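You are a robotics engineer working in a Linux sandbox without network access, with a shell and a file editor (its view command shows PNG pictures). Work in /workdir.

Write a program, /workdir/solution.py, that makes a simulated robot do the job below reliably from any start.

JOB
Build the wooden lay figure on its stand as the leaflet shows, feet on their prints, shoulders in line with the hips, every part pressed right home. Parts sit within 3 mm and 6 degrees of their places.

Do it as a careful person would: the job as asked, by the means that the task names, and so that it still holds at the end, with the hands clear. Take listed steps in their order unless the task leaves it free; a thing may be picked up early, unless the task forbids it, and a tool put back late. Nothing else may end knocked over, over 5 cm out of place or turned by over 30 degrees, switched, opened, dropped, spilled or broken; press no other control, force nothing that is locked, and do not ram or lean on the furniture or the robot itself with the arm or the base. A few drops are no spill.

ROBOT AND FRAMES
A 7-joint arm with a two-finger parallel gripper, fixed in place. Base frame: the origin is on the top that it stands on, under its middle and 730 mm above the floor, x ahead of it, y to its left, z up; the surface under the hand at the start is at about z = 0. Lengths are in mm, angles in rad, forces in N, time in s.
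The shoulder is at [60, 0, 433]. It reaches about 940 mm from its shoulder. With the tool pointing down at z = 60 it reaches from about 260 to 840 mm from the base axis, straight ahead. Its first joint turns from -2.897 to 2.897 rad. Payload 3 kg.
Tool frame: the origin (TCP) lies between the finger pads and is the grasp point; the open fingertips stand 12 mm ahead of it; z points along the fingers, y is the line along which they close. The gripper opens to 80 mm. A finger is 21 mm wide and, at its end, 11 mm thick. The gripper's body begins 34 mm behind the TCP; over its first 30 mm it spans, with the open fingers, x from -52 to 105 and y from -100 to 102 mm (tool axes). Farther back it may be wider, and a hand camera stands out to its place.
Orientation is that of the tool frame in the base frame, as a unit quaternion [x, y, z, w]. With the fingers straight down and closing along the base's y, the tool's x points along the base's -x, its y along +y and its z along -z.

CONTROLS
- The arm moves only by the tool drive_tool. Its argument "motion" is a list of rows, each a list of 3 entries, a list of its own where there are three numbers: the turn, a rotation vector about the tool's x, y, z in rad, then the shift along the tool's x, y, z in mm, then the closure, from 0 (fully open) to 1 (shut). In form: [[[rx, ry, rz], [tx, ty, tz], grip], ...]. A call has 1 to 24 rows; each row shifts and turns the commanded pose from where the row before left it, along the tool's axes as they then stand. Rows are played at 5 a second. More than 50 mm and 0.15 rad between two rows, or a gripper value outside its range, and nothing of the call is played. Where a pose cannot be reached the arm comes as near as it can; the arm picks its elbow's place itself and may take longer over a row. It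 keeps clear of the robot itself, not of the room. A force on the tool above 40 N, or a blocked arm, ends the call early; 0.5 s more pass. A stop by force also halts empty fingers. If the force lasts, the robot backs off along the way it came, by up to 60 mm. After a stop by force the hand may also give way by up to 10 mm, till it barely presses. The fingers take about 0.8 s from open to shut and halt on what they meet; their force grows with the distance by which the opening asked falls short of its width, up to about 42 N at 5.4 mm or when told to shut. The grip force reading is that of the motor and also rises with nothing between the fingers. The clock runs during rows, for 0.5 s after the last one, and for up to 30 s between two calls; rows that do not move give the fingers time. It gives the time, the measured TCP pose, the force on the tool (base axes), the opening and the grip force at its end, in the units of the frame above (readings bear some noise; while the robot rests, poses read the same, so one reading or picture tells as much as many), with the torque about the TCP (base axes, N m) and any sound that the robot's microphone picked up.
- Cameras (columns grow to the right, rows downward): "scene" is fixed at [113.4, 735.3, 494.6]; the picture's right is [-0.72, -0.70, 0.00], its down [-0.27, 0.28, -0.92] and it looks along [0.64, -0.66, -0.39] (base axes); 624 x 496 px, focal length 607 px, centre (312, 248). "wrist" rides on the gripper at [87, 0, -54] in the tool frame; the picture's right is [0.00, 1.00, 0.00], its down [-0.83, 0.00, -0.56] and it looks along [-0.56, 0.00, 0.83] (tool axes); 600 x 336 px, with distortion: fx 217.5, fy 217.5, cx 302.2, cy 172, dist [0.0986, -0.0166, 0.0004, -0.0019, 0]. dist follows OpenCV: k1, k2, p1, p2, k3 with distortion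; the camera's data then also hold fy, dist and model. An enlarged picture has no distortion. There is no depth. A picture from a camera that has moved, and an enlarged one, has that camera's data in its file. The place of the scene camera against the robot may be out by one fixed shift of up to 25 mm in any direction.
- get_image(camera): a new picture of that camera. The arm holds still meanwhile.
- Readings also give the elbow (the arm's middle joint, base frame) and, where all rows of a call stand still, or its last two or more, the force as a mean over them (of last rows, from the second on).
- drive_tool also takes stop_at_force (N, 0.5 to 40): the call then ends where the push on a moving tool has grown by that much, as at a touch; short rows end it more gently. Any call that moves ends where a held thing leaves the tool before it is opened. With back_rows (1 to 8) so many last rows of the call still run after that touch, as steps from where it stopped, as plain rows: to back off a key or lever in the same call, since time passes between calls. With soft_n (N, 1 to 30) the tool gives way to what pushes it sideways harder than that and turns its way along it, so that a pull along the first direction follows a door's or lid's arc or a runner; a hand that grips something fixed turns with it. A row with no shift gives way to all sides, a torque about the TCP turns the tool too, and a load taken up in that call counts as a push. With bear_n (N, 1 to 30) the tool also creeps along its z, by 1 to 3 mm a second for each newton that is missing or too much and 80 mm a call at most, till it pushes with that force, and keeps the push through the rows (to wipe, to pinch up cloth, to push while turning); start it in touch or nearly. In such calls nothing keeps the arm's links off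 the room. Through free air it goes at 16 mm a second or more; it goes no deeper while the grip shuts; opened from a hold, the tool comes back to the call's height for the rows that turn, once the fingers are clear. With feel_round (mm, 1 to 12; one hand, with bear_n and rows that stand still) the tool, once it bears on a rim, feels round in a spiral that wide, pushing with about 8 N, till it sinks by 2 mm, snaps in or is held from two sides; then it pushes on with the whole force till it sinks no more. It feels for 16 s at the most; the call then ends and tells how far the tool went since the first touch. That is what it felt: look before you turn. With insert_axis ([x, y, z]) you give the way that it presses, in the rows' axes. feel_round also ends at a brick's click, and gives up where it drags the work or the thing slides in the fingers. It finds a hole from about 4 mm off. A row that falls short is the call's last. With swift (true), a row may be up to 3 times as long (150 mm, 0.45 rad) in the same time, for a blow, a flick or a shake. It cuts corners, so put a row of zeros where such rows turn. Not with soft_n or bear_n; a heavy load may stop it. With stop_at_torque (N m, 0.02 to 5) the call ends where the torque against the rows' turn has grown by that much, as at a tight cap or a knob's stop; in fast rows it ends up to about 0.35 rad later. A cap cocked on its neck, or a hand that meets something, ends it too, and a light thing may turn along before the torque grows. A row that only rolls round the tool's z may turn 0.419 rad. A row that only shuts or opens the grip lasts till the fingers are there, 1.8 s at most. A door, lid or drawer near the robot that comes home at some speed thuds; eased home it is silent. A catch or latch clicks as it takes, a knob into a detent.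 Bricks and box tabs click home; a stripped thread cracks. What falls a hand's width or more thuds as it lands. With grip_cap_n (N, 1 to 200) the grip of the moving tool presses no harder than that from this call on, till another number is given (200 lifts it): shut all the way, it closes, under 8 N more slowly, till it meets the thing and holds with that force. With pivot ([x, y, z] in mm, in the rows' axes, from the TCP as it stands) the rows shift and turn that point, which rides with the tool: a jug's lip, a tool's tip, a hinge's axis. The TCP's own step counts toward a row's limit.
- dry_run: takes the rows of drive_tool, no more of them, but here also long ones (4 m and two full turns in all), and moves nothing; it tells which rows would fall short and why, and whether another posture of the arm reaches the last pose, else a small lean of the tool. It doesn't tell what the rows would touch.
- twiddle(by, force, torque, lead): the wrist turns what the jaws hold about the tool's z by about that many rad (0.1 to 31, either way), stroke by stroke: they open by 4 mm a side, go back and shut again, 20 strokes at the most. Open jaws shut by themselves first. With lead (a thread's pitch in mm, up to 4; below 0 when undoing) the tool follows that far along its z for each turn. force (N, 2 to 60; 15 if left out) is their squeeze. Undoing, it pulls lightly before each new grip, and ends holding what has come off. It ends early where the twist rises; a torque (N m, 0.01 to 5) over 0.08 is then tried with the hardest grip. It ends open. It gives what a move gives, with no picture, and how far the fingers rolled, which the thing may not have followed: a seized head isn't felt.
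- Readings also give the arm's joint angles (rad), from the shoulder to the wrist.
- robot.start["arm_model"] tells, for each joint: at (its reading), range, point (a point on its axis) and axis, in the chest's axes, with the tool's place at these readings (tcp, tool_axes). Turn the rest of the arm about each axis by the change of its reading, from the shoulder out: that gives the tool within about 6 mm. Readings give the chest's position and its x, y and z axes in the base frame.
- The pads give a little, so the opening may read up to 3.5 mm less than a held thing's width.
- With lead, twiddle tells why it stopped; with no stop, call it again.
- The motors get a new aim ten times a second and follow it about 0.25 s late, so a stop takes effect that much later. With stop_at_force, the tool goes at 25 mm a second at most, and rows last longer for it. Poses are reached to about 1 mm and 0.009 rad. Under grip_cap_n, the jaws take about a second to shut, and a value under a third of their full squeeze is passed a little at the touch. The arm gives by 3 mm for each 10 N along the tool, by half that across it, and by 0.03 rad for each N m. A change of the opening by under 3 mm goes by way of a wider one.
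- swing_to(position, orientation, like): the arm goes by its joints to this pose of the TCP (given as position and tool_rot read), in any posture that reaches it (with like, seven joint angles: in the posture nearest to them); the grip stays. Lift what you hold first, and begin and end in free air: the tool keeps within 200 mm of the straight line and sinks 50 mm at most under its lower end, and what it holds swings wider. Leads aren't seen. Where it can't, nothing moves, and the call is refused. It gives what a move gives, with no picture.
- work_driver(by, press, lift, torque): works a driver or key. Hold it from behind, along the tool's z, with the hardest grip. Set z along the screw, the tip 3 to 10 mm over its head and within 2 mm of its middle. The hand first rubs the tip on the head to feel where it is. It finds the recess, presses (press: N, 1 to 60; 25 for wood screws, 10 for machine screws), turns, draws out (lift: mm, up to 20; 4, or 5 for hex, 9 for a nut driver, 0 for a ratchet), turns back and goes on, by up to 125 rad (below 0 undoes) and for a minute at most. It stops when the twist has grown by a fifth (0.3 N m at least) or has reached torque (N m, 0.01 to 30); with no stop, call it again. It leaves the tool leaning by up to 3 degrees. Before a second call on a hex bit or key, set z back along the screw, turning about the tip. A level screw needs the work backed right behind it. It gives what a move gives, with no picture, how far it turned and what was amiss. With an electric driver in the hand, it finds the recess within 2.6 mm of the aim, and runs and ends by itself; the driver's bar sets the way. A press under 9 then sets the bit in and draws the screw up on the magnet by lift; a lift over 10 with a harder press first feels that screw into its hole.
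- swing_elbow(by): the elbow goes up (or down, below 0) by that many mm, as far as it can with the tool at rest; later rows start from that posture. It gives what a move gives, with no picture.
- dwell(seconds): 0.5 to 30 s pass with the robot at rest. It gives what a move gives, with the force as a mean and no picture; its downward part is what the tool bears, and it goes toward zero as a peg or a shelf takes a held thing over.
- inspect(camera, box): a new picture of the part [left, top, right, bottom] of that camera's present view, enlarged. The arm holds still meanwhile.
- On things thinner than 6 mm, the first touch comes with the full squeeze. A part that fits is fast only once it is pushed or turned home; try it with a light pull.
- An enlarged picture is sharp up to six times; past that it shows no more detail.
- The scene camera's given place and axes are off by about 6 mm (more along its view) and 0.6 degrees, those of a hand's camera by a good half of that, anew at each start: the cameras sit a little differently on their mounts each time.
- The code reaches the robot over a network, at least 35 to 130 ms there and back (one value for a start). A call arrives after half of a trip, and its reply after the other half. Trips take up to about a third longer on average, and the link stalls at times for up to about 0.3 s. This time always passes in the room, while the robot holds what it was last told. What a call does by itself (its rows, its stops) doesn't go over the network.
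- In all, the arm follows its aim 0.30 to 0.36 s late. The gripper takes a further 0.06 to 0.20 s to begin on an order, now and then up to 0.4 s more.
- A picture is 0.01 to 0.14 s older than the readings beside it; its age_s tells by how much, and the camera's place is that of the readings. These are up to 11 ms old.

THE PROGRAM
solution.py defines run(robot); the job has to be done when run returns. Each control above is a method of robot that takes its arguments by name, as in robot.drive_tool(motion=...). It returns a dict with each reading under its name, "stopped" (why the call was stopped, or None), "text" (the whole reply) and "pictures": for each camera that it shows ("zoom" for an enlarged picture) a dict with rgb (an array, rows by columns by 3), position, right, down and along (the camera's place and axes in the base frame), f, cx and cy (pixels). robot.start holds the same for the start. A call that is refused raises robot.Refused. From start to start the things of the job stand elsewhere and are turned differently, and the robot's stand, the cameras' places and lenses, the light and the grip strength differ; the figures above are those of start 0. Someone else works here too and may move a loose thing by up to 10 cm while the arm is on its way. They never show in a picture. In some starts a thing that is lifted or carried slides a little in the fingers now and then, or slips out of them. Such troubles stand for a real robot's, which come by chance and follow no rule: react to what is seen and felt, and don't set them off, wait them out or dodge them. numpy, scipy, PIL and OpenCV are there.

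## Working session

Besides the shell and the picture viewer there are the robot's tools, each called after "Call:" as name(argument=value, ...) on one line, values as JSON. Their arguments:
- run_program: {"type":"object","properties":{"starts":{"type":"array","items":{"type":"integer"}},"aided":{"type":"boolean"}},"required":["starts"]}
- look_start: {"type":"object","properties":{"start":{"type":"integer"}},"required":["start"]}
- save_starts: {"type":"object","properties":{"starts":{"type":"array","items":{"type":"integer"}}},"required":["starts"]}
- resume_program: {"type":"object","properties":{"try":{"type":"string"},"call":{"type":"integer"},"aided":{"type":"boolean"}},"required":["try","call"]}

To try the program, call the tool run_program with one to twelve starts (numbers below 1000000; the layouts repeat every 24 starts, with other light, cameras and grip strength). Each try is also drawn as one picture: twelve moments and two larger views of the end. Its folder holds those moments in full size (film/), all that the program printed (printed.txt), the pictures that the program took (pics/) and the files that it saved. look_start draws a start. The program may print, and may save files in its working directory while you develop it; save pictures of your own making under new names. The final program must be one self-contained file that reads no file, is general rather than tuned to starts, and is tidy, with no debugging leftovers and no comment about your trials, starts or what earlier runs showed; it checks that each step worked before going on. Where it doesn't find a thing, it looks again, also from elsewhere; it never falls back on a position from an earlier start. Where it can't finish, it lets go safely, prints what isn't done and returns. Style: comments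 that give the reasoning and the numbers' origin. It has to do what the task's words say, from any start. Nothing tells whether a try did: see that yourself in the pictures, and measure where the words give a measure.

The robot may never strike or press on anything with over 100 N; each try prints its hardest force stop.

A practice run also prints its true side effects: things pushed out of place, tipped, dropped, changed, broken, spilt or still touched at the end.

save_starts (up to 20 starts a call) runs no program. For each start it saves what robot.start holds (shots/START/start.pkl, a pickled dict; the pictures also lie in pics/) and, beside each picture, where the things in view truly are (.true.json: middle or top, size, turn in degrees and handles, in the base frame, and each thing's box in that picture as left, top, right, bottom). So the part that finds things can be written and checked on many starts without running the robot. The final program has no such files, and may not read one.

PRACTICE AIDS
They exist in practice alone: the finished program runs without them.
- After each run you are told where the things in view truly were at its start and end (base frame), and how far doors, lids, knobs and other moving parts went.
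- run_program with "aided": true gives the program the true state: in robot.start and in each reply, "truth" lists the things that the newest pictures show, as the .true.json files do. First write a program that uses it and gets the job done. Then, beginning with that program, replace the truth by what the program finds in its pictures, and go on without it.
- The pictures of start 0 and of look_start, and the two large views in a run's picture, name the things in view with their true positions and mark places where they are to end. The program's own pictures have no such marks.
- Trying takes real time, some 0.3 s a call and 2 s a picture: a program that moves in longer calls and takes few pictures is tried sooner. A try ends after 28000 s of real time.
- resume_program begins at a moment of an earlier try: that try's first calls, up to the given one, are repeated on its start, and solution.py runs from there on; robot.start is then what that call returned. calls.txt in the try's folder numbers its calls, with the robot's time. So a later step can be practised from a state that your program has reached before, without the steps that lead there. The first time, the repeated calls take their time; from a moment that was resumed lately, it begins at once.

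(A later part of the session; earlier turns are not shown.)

```bash
cd /workdir && sed -n 1,75p runs/032_start13/printed.txt | cut -c1-200
```

```text
#17 t24 bench [480.06  99.88  28.75][0. 0. 0.]
#23 t35 leaflet True
#49 t97 survey 45s 13 of 13 strays 0 chest[242 269] pelvis[429 247] thigh[607  95] thigh[500 -13] shin[759 265] shin[365 215] waist[426 -20] foot[738  86] foot[577 -25] neck[265 -26] arm[329  15] arm[
#51 t97 scene True [-20.6 -15.5  -4.1]
#51 t97 FETCH foot [577. -25.  25.] cost 0.9 w15 c-3,7 t1>0 skew 0 to [495. 100.  29.]
#56 t127   refit 0.72 [-0.9  0.9 -0.6]
#62 t140   lifted w 13.6
#64 t140   measure 0.71 slide [-2.1  0.2  1.9] [1.2 0.3 0.3] w 13.6 
#64 t140   mount cost 0.1 tilt 1
#72 t153   measure 0.73 slide [-1.5  0.2  1.6] [1.2 0.3 0.5] w 13.6 
#75 t158   measure 0.72 slide [-1.6  0.2  1.5] [ 1.3  0.1 -0.2] w 13.6 fig 0.64/163 stand [-1.   0.1 -0.6] y0.2
#76 t162     . drive_tool  F [-2.4, -0.3, 4.3] w 13.6 ['heard: snap']
#79 t165   press True 0.1:-2,-0,4 0.1:-3,-0,6 0.0:-2,0,7
#83 t171   judge base 0.61 foot 0.71/167 [ 0.  -0.1  0.2] 0.3 
#83 t171   HOME foot 1 open 0
#83 t171   TRUE foot[15.2 10.2 15. ] y-0.1 t0.0
#83 t171 FETCH foot [738.  86.  25.] cost 0.8 w15 c0,7 t11>12 skew 0 to [465. 100.  28.]
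#88 t185   refit 0.79 [ 0.1 -0.6 -0.3]
#92 t195   lifted w 13.3
#94 t195   measure 0.68 slide [-0.6  0.2  1. ] [-1.2  0.6 -0.6] w 13.3 
#94 t195   mount cost 0.2 tilt 11
#101 t204   measure 0.67 slide [-0.9  0.2  1.1] [-1.   1.2 -0.4] w 13.3 
#104 t208   measure 0.68 slide [-1.3  0.3  1.3] [-1.2  1.1 -0.6] w 13.3 fig 0.63/127 stand [-0.8  0.5 -0.7] y0.2
#110 t217     . drive_tool stopped in row 14: the force on the tool changed b F [-0.5, 0.9, -0.4] w 13.3 ['heard: snap']
#112 t220   press True -0.1:-0,1,-0 -0.1:-1,-1,7
#116 t225   judge base 0.63 foot 0.68/156 [0.1 0.1 0.2] 1.0 
#116 t225   HOME foot 2 open 0
#116 t225   TRUE foot[-14.    8.9  15. ] y-0.1 t0.0 | foot[14.   8.9 15. ] y0.9 t0.0
#116 t225 FETCH shin [759. 265.  42.] cost 0.1 w18 c0,2 t12>12 skew 0 to [466. 100.  48.]
#122 t239   refit 0.83 [1.2 0.5 0.1]
#127 t249   lifted w 16.7
#129 t249   measure 0.81 slide [-1.   0.2  0.8] [-0.1  1.2 -0.1] w 16.7 
#129 t249   mount cost 0.0 tilt 11
#136 t262   measure 0.78 slide [-1.8  0.1  1.3] [-0.   1.1 -0. ] w 16.7 
#139 t264   measure 0.79 slide [-1.4  0.1  1.1] [ 0.1  0.9 -0.3] w 16.7 fig 0.70/137 stand [-0.3  0.3 -1.1] y0.1
#145 t274     . drive_tool  F [0.3, -0.2, 2.3] w 16.7 ['heard: snap, pop']
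#148 t278   press False 0.0:0,-0,2 -0.1:-1,0,8 -0.2:-1,-0,13
#150 t278   measure 0.74 slide [-1.9  0.1  1.3] [ 0.3  2.3 -0.2] w 16.7 fig 0.68/125 stand [-0.3  0.4 -1.4] y-0.0
#154 t283   judge base 0.73 shin 0.73/214 [0.3 0.1 0.3] 0.1 
#154 t283   HOME shin 3 open 1
#154 t283   TRUE shin[-14.5   0.1  53.7] y50.1 t0.0
#154 t283 FETCH shin [365. 215.  42.] cost 0.0 w18 c0,2 t0>0 skew 0 to [495. 100.  47.]
#159 t290   refit 0.82 [-0.4 -0.7 -0.3]
#167 t305   lifted w 16.6
#169 t305   measure 0.80 slide [-2.4  0.3  0.8] [0.1 1.6 0.1] w 16.6 
#169 t305   mount cost 0.0 tilt 2
#175 t313   measure 0.72 slide [-1.6  0.2  0.4] [ 0.2  1.5 -0.8] w 16.6 
#178 t316   measure 0.75 slide [-1.8  0.2  0.4] [ 0.2  1.6 -1.1] w 16.6 fig 0.73/136 stand [-1.3 -0.3 -1.1] y-0.1
#184 t325     . drive_tool  F [0.5, -1.3, 2.6] w 16.6 ['heard: snap, pop']
#188 t331   press False 0.2:0,-1,3 0.1:-1,-0,7 0.1:-0,-1,10 -0.0:-0,1,15
#190 t331   measure 0.74 slide [-1.9  0.2  0.4] [ 0.   0.9 -1.6] w 16.6 fig 0.68/117 stand [-1.2  0.3 -1. ] y-0.1
#194 t336   judge base 0.68 shin 0.77/223 [0.2 0.2 0.1] 0.3 
#194 t336   HOME shin 4 open 2
#194 t336   TRUE shin[-13.6   0.1  53.3] y50.2 t0.0 | shin[15.4  0.2 53.3] y63.2 t0.0
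#194 t336 ahead cpu 22 None
#194 t336 FETCH thigh [500. -13.  47.] cost 0.1 w23 c0,2 t11>11 skew 0 to [465. 100. 104.]
#200 t370   refit 0.76 [-1.1  0.7  0.3]
#205 t381   lifted w 21.5
#207 t381   measure 0.71 slide [-2.1  0.3  1.7] [ 0.9  1.1 -2. ] w 21.5 
#207 t381   mount cost 0.0 tilt 11
#211 t386   measure 0.66 slide [-1.3  0.2  1.3] [ 1.1  0.6 -1.9] w 21.5 
#214 t388   measure 0.66 slide [-2.   0.2  1.6] [ 1.   1.  -0.9] w 21.5 fig 0.77/169 stand [-0.6  0.7 -0.7] y0.5
#220 t397     . drive_tool  F [-0.3, 0.4, 3.2] w 21.5 ['heard: snap']
#224 t403   press True 0.2:-0,0,3 0.1:-0,1,8 -0.0:0,-0,11 -0.3:-0,0,14
#228 t407   judge base 0.74 thigh 0.66/191 [0.2 0.2 0.3] 0.7 
#228 t407   HOME thigh 5 open 2
#228 t407   TRUE thigh[ 14.7  -0.3 113.1] y-85.4 t0.0
#228 t407 FETCH thigh [607.  95.  47.] cost 0.2 w23 c0,2 t11>12 skew 0 to [466. 100. 104.]
#233 t413   refit 0.77 [-1.2  0.   0.4]
#238 t424   lifted w 21.9
#240 t424   measure 0.71 slide [-0.7  0.2  1.4] [ 0.1 -0.1  1.1] w 21.9 
#240 t424   mount cost 0.1 tilt 12
#245 t430   measure 0.68 slide [-1.   0.3  1.5] [-0.1 -0.1  0.8] w 21.9 
#248 t434   measure 0.70 slide [-1.5  0.3  1.8] [-0.1  0.2  1. ] w 21.9 fig 0.69/146 stand [-0.6  0.6 -0.6] y0.1
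#251 t440     . drive_tool  F [-0.2, 0.8, 0.0] w 21.9 ['heard: snap']
```

```bash
cd /workdir && for d in 030_start2 032_start17 028_start0 030_start4; do echo "== $d"; grep -E "HOME|pop|snap|press" runs/$d/printed.txt | cut -c1-150 | head -32; done 2>/dev/null
```

```text
== 030_start2
#77 t164     . drive_tool  F [1.0, -2.9, 2.0] w 14.7 ['heard: snap']
#79 t167   press True 0.1:1,-3,2 0.1:-1,-4,8
#83 t172   HOME foot 1 open 0
#110 t221     . drive_tool  F [2.0, -1.0, 2.4] w 13.4 ['heard: snap']
#112 t224   press True 0.2:2,-1,2 0.2:-2,-2,8
#116 t229   HOME foot 2 open 0
#148 t280     . drive_tool  F [-0.6, -0.4, 2.9] w 16.5 ['heard: pop']
#152 t285   press False 0.0:-1,-0,3 -0.2:-2,-0,7 -0.1:-1,-2,10 -0.2:-1,-2,14
#158 t290   HOME shin 3 open 2
#184 t328     . drive_tool  F [-2.4, -0.8, 3.4] w 16.4 ['heard: snap']
#188 t334   press True 0.3:-2,-1,3 0.3:-2,-2,8 0.3:-2,-2,9 0.2:-3,-2,14
#192 t338   HOME shin 4 open 2
#221 t406     . drive_tool stopped in row 14: the force on the tool changed b F [-0.6, 0.5, 1.7] w 21.3 ['heard: snap, snap, snap']
#225 t411   press True 0.0:-1,0,2 0.0:-2,0,5 0.0:-0,-0,5 0.2:-1,-0,7
#229 t415   HOME thigh 5 open 0
#257 t461     . drive_tool  F [-1.3, -0.7, 2.8] w 21.3 ['heard: snap']
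#261 t466   press True 0.0:-1,-1,3 0.0:-1,-1,5 0.0:-1,1,6 0.0:-2,-0,7
#265 t470   HOME thigh 6 open 0
#337 t593   press False -0.1:-0,0,0 -0.1:-1,0,5 -0.1:-1,1,7
#343 t598   HOME pelvis 7 open 0
#371 t644     . drive_tool  F [0.4, -1.5, 2.2] w 25.2 ['heard: snap']
#373 t647   press True 0.0:0,-2,2 0.0:1,0,6
#377 t651   HOME waist 8 open 0
#405 t698     . drive_tool  F [-0.2, 0.2, 2.6] w 31.1 ['heard: snap']
#408 t701   press True 0.0:-0,0,3 0.0:-1,0,4 0.0:-0,-0,7
#412 t706   HOME chest 9 open 0
#554 t1022   press False -0.3:-1,-0,2 -1.3:-0,-2,6
#560 t1027   HOME arm 10 open 0
#593 t1088   press False 0.2:0,1,3 0.0:0,0,4 -0.2:1,0,6 -0.6:1,1,8
#599 t1092   HOME arm 11 open 0
#629 t1145     . drive_tool  F [-0.7, -0.8, 2.4] w 13.8 ['heard: snap']
#633 t1150   press True 0.4:-1,-1,2 0.3:-1,-0,5 0.3:-1,-0,5 0.1:-1,-1,8
== 032_start17
#144 t301   press False 0.0:-0,-1,0 -0.1:-2,-1,5 -0.2:-3,-3,10 -0.2:-2,-1,12 -0.2:-3,-1,12 -0.2:-3,0,14
#150 t307   HOME foot 1 open 1
#174 t350     . drive_tool stopped in row 14: the force on the tool changed b F [0.2, -0.7, -0.3] w 13.5 ['heard: snap']
#179 t357   press True 0.2:0,-1,-0 0.2:-5,-2,6 0.3:-4,-2,10 0.3:-3,-4,12 0.3:-3,-1,15
#183 t363   HOME foot 2 open 1
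#209 t404     . drive_tool stopped in row 14: the force on the tool changed b F [-0.1, -0.2, 0.6] w 16.3 ['heard: snap']
#215 t412   press True 0.2:-0,-0,1 0.2:-1,-1,5 0.1:-3,-2,11 0.1:-1,-2,12 0.1:-2,-1,12 0.1:-0,-2,13
#219 t416   HOME shin 3 open 1
#250 t459     . drive_tool stopped in row 14: the force on the tool changed b F [-0.5, -0.9, 0.9] w 16.4 ['heard: snap']
#254 t464   press True 0.3:-0,-1,1 0.3:-2,-1,4 0.2:-2,-0,9 -0.0:-2,-0,13
#258 t469   HOME shin 4 open 1
#289 t533     . drive_tool  F [0.4, -0.7, 3.2] w 21.2 ['heard: snap']
#293 t538   press True 0.1:0,-1,3 0.1:-1,-2,7 0.0:-1,-1,11 0.0:-0,-2,13
#297 t542   HOME thigh 5 open 1
#318 t576     . drive_tool  F [-1.4, 0.3, 3.8] w 21.0 ['heard: snap']
#321 t579   press True 0.2:-1,0,4 0.0:-2,-1,10 0.0:-2,0,12
#325 t584   HOME thigh 6 open 1
#355 t633   press False -0.1:0,0,1 -0.2:-2,-1,8 -0.2:-0,-0,12 -0.3:-0,-0,13
#361 t638   HOME pelvis 7 open 1
#415 t748     . drive_tool  F [0.0, 0.0, 4.4] w 25.5 ['heard: snap']
#419 t754   press True 0.0:0,0,4 -0.1:0,-0,9 -0.2:-1,-0,10 -0.2:-1,-0,12
#423 t758   HOME waist 8 open 1
#451 t799     . drive_tool  F [-0.9, -0.4, 2.5] w 31.2 ['heard: snap']
#457 t806   press True 0.1:-1,-0,2 -0.0:0,-0,7 -0.0:-1,-1,12 -0.0:-1,-1,12 -0.0:-1,-0,11 -0.1:0,-1,12
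#461 t811   HOME chest 9 open 1
#564 t1044   press False 0.1:-0,-0,3 0.1:-0,-0,4 -0.2:-0,-1,6
#570 t1049   HOME arm 10 open 1
#604 t1107   press False 0.8:0,0,-0 -0.2:1,1,3 -1.0:0,0,4 -1.2:1,0,7
#610 t1113   HOME arm 11 open 1
#640 t1162     . drive_tool  F [-0.6, 0.6, 2.5] w 13.1 ['heard: snap']
#643 t1166   press True 0.1:-1,1,2 -0.2:-0,0,8 -0.1:-1,0,12
#647 t1170   HOME neck 12 open 1
== 028_start0
#80 t178   press False 0.5:-0,-0,0 0.3:-1,0,5 0.3:-3,-1,9 0.3:-2,-1,11 0.2:-2,-1,12
#86 t185   HOME foot 1 open 1
#111 t251     . drive_tool  F [-1.6, 1.0, 3.5] w 3.5 ['heard: snap']
#115 t257   press True 0.1:-2,1,4 0.1:-3,1,8 0.1:-2,2,9 0.1:-3,1,14
#119 t262   HOME foot 2 open 1
#147 t307     . drive_tool  F [-1.6, 0.5, 2.3] w 16.5 ['heard: snap, snap']
#149 t310   press True -0.2:-2,0,2 -0.2:-3,0,7
#153 t314   HOME shin 3 open 0
#174 t348     . drive_tool  F [-1.3, 0.0, 2.4] w 16.2 ['heard: snap']
#176 t350   press True 0.1:-1,0,2 0.1:-2,-1,6
#180 t355   HOME shin 4 open 0
#234 t484     . drive_tool  F [-0.8, -0.9, 0.4] w 21.5 ['heard: snap']
#238 t489   press True 0.3:-1,-1,0 0.2:-2,0,5 0.2:-1,-1,6 0.1:-1,-1,6
#242 t494   HOME thigh 5 open 0
#264 t527     . drive_tool  F [-0.3, -0.3, 1.4] w 21.4 ['heard: snap']
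#267 t531   press True -0.1:-0,-0,1 -0.1:-1,-2,6 -0.1:-1,2,8
#271 t535   HOME thigh 6 open 0
#304 t586   press False -0.1:0,-0,2 -0.1:-1,-1,6
#310 t592   HOME pelvis 7 open 0
#341 t659     . drive_tool  F [0.2, 0.9, 3.0] w 24.8 ['heard: snap']
#344 t663   press True 0.2:0,1,3 0.2:-1,0,4 0.2:0,0,8
#348 t667   HOME waist 8 open 0
#375 t706     . drive_tool  F [-0.1, 0.4, 4.1] w 31.2 ['heard: snap']
#378 t710   press True -0.0:-0,0,4 -0.0:-1,0,5 -0.0:-1,0,6
#382 t714   HOME chest 9 open 0
#412 t766   press False -0.1:-0,-0,0 -0.2:-1,-1,4 -0.2:0,-0,4 -0.7:-2,0,8
#418 t771   HOME arm 10 open 0
#447 t817   press False -0.2:-1,-0,4 -0.3:0,0,5 -0.6:1,0,5 -0.7:0,-0,6 -0.7:1,1,5 -1.1:0,0,7
#453 t824   HOME arm 11 open 0
#476 t867     . drive_tool  F [0.7, 0.5, 0.8] w 12.6 ['heard: snap']
#478 t870   press True 0.1:1,0,1 -0.1:-1,0,6
#482 t873   HOME neck 12 open 0
== 030_start4
#82 t172     . drive_tool stopped in row 14: the force on the tool changed b F [0.7, -1.1, 1.4] w 14.8 ['heard: snap']
#87 t178   press True -0.1:1,-1,1 -0.1:-1,-2,5 -0.1:1,1,6 -0.2:1,1,5 -0.2:-1,-3,9
#88 t180     . drive_tool  F [0.2, -0.4, 0.1] w 31.1 ['heard: pop']
#91 t184   HOME foot 1 open 1
#125 t237   press False -0.0:0,0,1 -0.1:-1,-2,6 -0.2:-1,-1,12 -0.2:-2,-1,12 -0.2:1,0,10 -0.3:-2,-3,16
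#131 t243   HOME foot 2 open 2
#190 t350     . drive_tool  F [-0.7, -0.3, 5.7] w 16.4 ['heard: snap, snap']
#193 t353   press True 1.3:1,-0,0 0.2:-1,-0,6 0.1:1,-2,10 0.1:-1,-1,13
#197 t358   HOME shin 3 open 1
#228 t399     . drive_tool stopped in row 14: the force on the tool changed b F [0.2, -0.6, 0.5] w 16.7 ['heard: snap, snap']
#232 t403   press True 0.2:0,-1,0 0.2:-1,-2,5 0.1:-1,-2,5 0.1:-3,-2,10
#236 t408   HOME shin 4 open 0
#313 t559     . drive_tool  F [1.1, 2.1, 3.1] w 21.6 ['heard: snap']
#316 t563   press True 0.5:1,2,3 0.5:1,-0,5 0.4:-1,-0,7
#320 t567   HOME thigh 5 open 0
#347 t605     . drive_tool stopped in row 15: the force on the tool changed b F [-0.2, 0.5, -0.2] w 21.4 ['heard: snap']
#351 t610   press True 0.3:-0,0,-0 0.2:1,-0,5 0.2:0,-1,5 0.2:-1,0,7
#355 t614   HOME thigh 6 open 0
#389 t659   press False 0.1:0,-0,0 0.0:-0,-1,5 -0.1:-1,0,6 -0.1:0,-0,6 -0.1:-1,0,8
#395 t664   HOME pelvis 7 open 0
#423 t714     . drive_tool  F [-0.1, 0.9, 3.3] w 24.7 ['heard: snap']
#426 t718   press True 0.1:-0,1,3 0.1:-1,-1,4 0.1:0,-0,6
#430 t722   HOME waist 8 open 0
#458 t760     . drive_tool  F [-0.5, -0.5, 1.3] w 31.6 ['heard: snap']
#460 t762   press True 0.2:-0,-0,1 0.3:0,-1,7
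#464 t766   HOME chest 9 open 0
#499 t829   press False 0.0:1,-0,3 -1.4:-0,-0,4 -2.0:-1,-0,4 -2.5:-1,-0,5 -2.7:-0,-1,7
#505 t834   HOME arm 10 open 0
#542 t889   press False -0.1:1,-0,3 -0.5:1,1,5 -0.7:0,1,5 -1.5:1,0,7
#548 t894   HOME arm 11 open 0
#575 t939     . drive_tool  F [0.8, 0.3, 3.1] w 13.6 ['heard: snap']
#578 t943   press True 0.4:1,0,3 0.3:1,0,5 0.0:0,0,8
```

```bash
cd /workdir && grep -B1 -A2 "POSTURE" runs/03[02]*/printed.txt | cut -c6-220 | head -70; sed -n 95,219p src/a_geom.py
```

```text
032_start13/printed.txt-Setback: no foot is to be seen.
032_start13/printed.txt:#967 t1962   POSTURE [ 1.28  0.42 -0.71  2.62 -1.37  0.04  2.03] [ 0.19  0.07 -0.16  0.05  0.27 -0.1  -0.2 ]
032_start13/printed.txt-#1015 t2073 survey 79s 5 of 13 strays 2 head[804 244] chest_[554 177] pelvis_[591 215] neck[264 -26] arm_[599 167]
032_start13/printed.txt-#1015 t2073 TROUBLE

032_start15/printed.txt-#414 t805   mount cost 0.5 tilt 1
032_start15/printed.txt:#416 t813   POSTURE [ 0.66  0.3  -0.09  2.39 -0.14 -0.19 -1.92] [-0.05 -0.    0.11 -0.    0.34  0.   -0.31]
032_start15/printed.txt-#424 t826   measure 0.84 slide [0.1 0.1 0.5] [-0.1  0.9 -0.7] w 23.8 
032_start15/printed.txt-#427 t829   measure 0.81 slide [0.2 0.1 0.4] [-0.2  0.8 -1.8] w 23.8 fig 0.72/105 stand [ 0.9 -0.3  0.1] y-1.3

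032_start17/printed.txt-Setback: the figure isn't where it was.
032_start17/printed.txt:#72 t175   POSTURE [ 0.99  0.41  0.03  2.46  1.14 -0.47 -3.6 ] [ 0.42  0.01 -0.46  0.07 -0.28  0.13  0.34]
032_start17/printed.txt-#106 t222 survey 11s 12 of 12 strays 0 chest[578 417] pelvis[248 162] thigh[683 522] thigh[508 219] shin[629 285] head[602 479] shin[345 294] waist_[434  49] foot[349 387] neck[448 427] arm[4
032_start17/printed.txt-#108 t222   measure 0.67 slide [-0.8 -0.2  0.7] [-0.9 -1.   1.9] w 14.5 

032_start17/printed.txt-#526 t946 FETCH arm [312. 347.  15.] cost 4.9 w14 c6,7 t2>89 skew 0 to [469. 327. 257.]
032_start17/printed.txt:#529 t982   POSTURE [ 1.35 -0.07 -0.22  2.41 -0.01 -0.51 -1.17] [-1.38 -0.07  1.26 -0.02 -0.32 -0.02  0.39]
032_start17/printed.txt-#533 t989   refit 0.78 [ 0.1 -0.1 -0. ]
032_start17/printed.txt-#541 t1003   lifted w 12.2

032_start6/printed.txt-#613 t1226   judge base 0.67 foot 0.58/201 [-0.1  0.1  0.4] 1.8 | foot 0.60/211 [-0.   0.1  0. ] 1.1 | shin 0.78/330 [ 0.1 -0.1  0.1] 0.4 | shin 0.81/308 [ 0.5 -0.6  0.2] 0.8 | thigh 0.66/442 
032_start6/printed.txt:#615 t1261   POSTURE [-1.42 -0.68  0.28  2.99  0.54  1.44 -2.12] [ 0.6   0.27 -0.14 -0.27 -0.27 -0.08  0.64]
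032_start6/printed.txt-#615 t1261     . swing_to the arm was blocked; the commanded pose is now the F [-0.2, 0.8, -0.6] w 0.0 []
032_start6/printed.txt-#615 t1261 TROUBLE
# compared with pictures.
# ---------------------------------------------------------------------------
LIGHT, DARK, STEEL, MARK = range(4)  # pale wood, stained wood, metal, flat paint or hole
SIDES = 24


def lathe(profile, stuff, where=np.eye(4)):
    """Rings round z from rows of (z, radius) or (z, x radius, y radius)."""
    a = circle(SIDES)
    rings = [np.c_[row[1] * np.cos(a), row[-1] * np.sin(a), np.full(SIDES, row[0])] for row in profile]
    return apply(where, rings), stuff


def prism(outline, z0, z1, stuff, where=np.eye(4)):
    return apply(where, [np.c_[outline, np.full(len(outline), z)] for z in (z0, z1)]), stuff


def box(low, high, stuff=STEEL, where=np.eye(4)):
    corners = [(low[0], low[1]), (high[0], low[1]), (high[0], high[1]), (low[0], high[1])]
    return prism(corners, low[2], high[2], stuff, where)


def ball(centre, radius, stuff):
    a = np.radians([-80, -60, -40, -20, 0, 20, 40, 60, 80])
    return lathe(np.c_[radius * np.sin(a), radius * np.cos(a)], stuff, shift(*centre))


def thin(points, gap):
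    """One point for each cube of that size."""
    return points[np.unique(np.floor(points / gap) @ [1, 4096, 4096 ** 2], return_index=True)[1]]


def surface(rings, gap):
    """Points all over a loft, at most `gap` mm apart."""
    grid = np.concatenate([0 * rings[:1] + rings[0].mean(0), rings, 0 * rings[:1] + rings[-1].mean(0)])
    grid = np.concatenate([grid, grid[:, :1]], 1)
    for _ in range(2):
        grid = np.concatenate([np.linspace(a, b, int(norm(b - a).max() / gap) + 2)
                               for a, b in zip(grid[:-1], grid[1:])]).swapaxes(0, 1)
    return grid.reshape(-1, 3)


class Shape:
    """Edge samples (every `gap` mm), convex blocks and points on the skin of a list of lofts."""

    def __init__(self, lofts, gap=0.8):
        samples, self.lofts, self.planes, self.blocks = [], lofts, [], []
        for rings, stuff in lofts:
            after = np.roll(rings, -1, 1)
            faces = unit(np.cross(after[1:] - rings[:-1], rings[1:] - after[:-1]))
            caps = unit(np.cross(rings, after).sum(1))
            walls = np.concatenate([-caps[:1, None] + 0 * rings[:1], faces, caps[-1:, None] + 0 * rings[:1]])
            for edges in ((rings, after, walls[:-1], walls[1:]),
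                          (rings[:-1], rings[1:], np.roll(faces, 1, 1), faces)):
                a, b, left, right = (e.reshape(-1, 3) for e in edges)
                count = np.maximum(1, np.round(norm(b - a) / gap)).astype(int)
                k = np.repeat(np.arange(len(a)), count)
                part = (np.arange(len(k)) - (np.cumsum(count) - count)[k] + 0.5) / count[k]
                samples.append(np.c_[a[k] + part[:, None] * (b - a)[k], unit(b - a)[k], left[k], right[k],
                                     (norm(b - a) / count)[k], np.full(len(k), stuff)])
            for i in range(len(faces) if stuff != MARK else 0):
                block = rings[i:i + 2].reshape(-1, 3)
                normals = np.r_[np.resize(faces[i], (SIDES, 3)), [-caps[i], caps[i + 1]]]
                # Outer faces are set in a little, so that a shape doesn't hide its own outline.
                inset = np.r_[np.full(SIDES, 0.12), 0.12 * (i == 0), 0.12 * (i == len(faces) - 1)]
                self.planes.append(np.c_[normals, inset - (normals @ block.T).max(1)])
                self.blocks.append((block, stuff))
        samples = np.concatenate(samples)
        self.points, self.tangents, self.left, self.right = (samples[:, i:i + 3] for i in (0, 3, 6, 9))
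        self.lengths, self.stuff = samples[:, 12], samples[:, 13].astype(int)
        self.sharp = (self.left * self.right).sum(1) < 0.75
        self.planes = np.array(self.planes, np.float32)
        self.hearts = np.array([b.mean(0) for b, _ in self.blocks])
        self.spans = np.array([norm(b - b.mean(0)).max() for b, _ in self.blocks])
        self.centre = (self.points.min(0) + self.points.max(0)) / 2
        self.radius = norm(self.points - self.centre).max()
        self.skin = thin(np.concatenate([surface(rings, 2 * gap) for rings, _ in lofts]), 2.5 * gap)

    @cached_property
    def corners(self):
        """Points on which the shape can rest."""
        return thin(self.skin[ConvexHull(self.skin).vertices], 5)

    @cached_property
    def sparse_skin(self):
        return thin(self.skin, 4)

    @cached_property
    def filling(self):
        """A 1 mm grid of the points in its wood."""
        points = grid(*map(np.arange, self.points.min(0), self.points.max(0)))
        return points[Shape([loft for loft in self.lofts if loft[1] <= DARK]).inside(points, 0.12)]

    @property
    def volume(self):
        return len(self.filling)

    @cached_property
    def core(self):
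        return self.filling[np.random.default_rng(0).choice(self.volume, 100, replace=False)]

    def hides(self, eye, points):
        """Which points lie behind or inside the shape, seen from `eye` (all in its own frame)."""
        rays = unit(points - eye)
        aside = norm(np.cross(rays[:, None], self.hearts - eye))
        i, k = np.nonzero(aside < self.spans)
        planes = self.planes[k]
        a = planes[:, :, :3] @ eye.astype(np.float32) + planes[:, :, 3]
        b = (planes[:, :, :3] @ points[i, :, None].astype(np.float32))[:, :, 0] + planes[:, :, 3]
        t = a / np.where(a == b, 1e-9, a - b)
        hit = np.where(a > b, t, 0).max(1, initial=0) < np.where(a > b, 1, t).min(1, initial=1)
        return np.bincount(i[hit], minlength=len(points)) > 0

    def inside(self, points, margin=0.0):
        """Which points lie in the shape or within about `margin` of it."""
        i, k = np.nonzero(norm(points[:, None] - self.hearts) < self.spans + margin)
        depth = (self.planes[k, :, :3] @ points[i, :, None].astype(np.float32))[:, :, 0] + self.planes[k, :, 3]
        return np.bincount(i[depth.max(1, initial=-1e9) < margin], minlength=len(points)) > 0

    def outline(self, eye):
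        """The edge samples that face the eye, how long each looks, and whether it is an outline or only a crease."""
        sight = eye - self.points
        left, right = (self.left * sight).sum(1) > 0, (self.right * sight).sum(1) > 0
        k = np.flatnonzero((left != right) | (self.sharp & left & right))
        return k, self.lengths[k] * norm(np.cross(self.tangents[k], unit(sight[k]))), left[k] != right[k]
```

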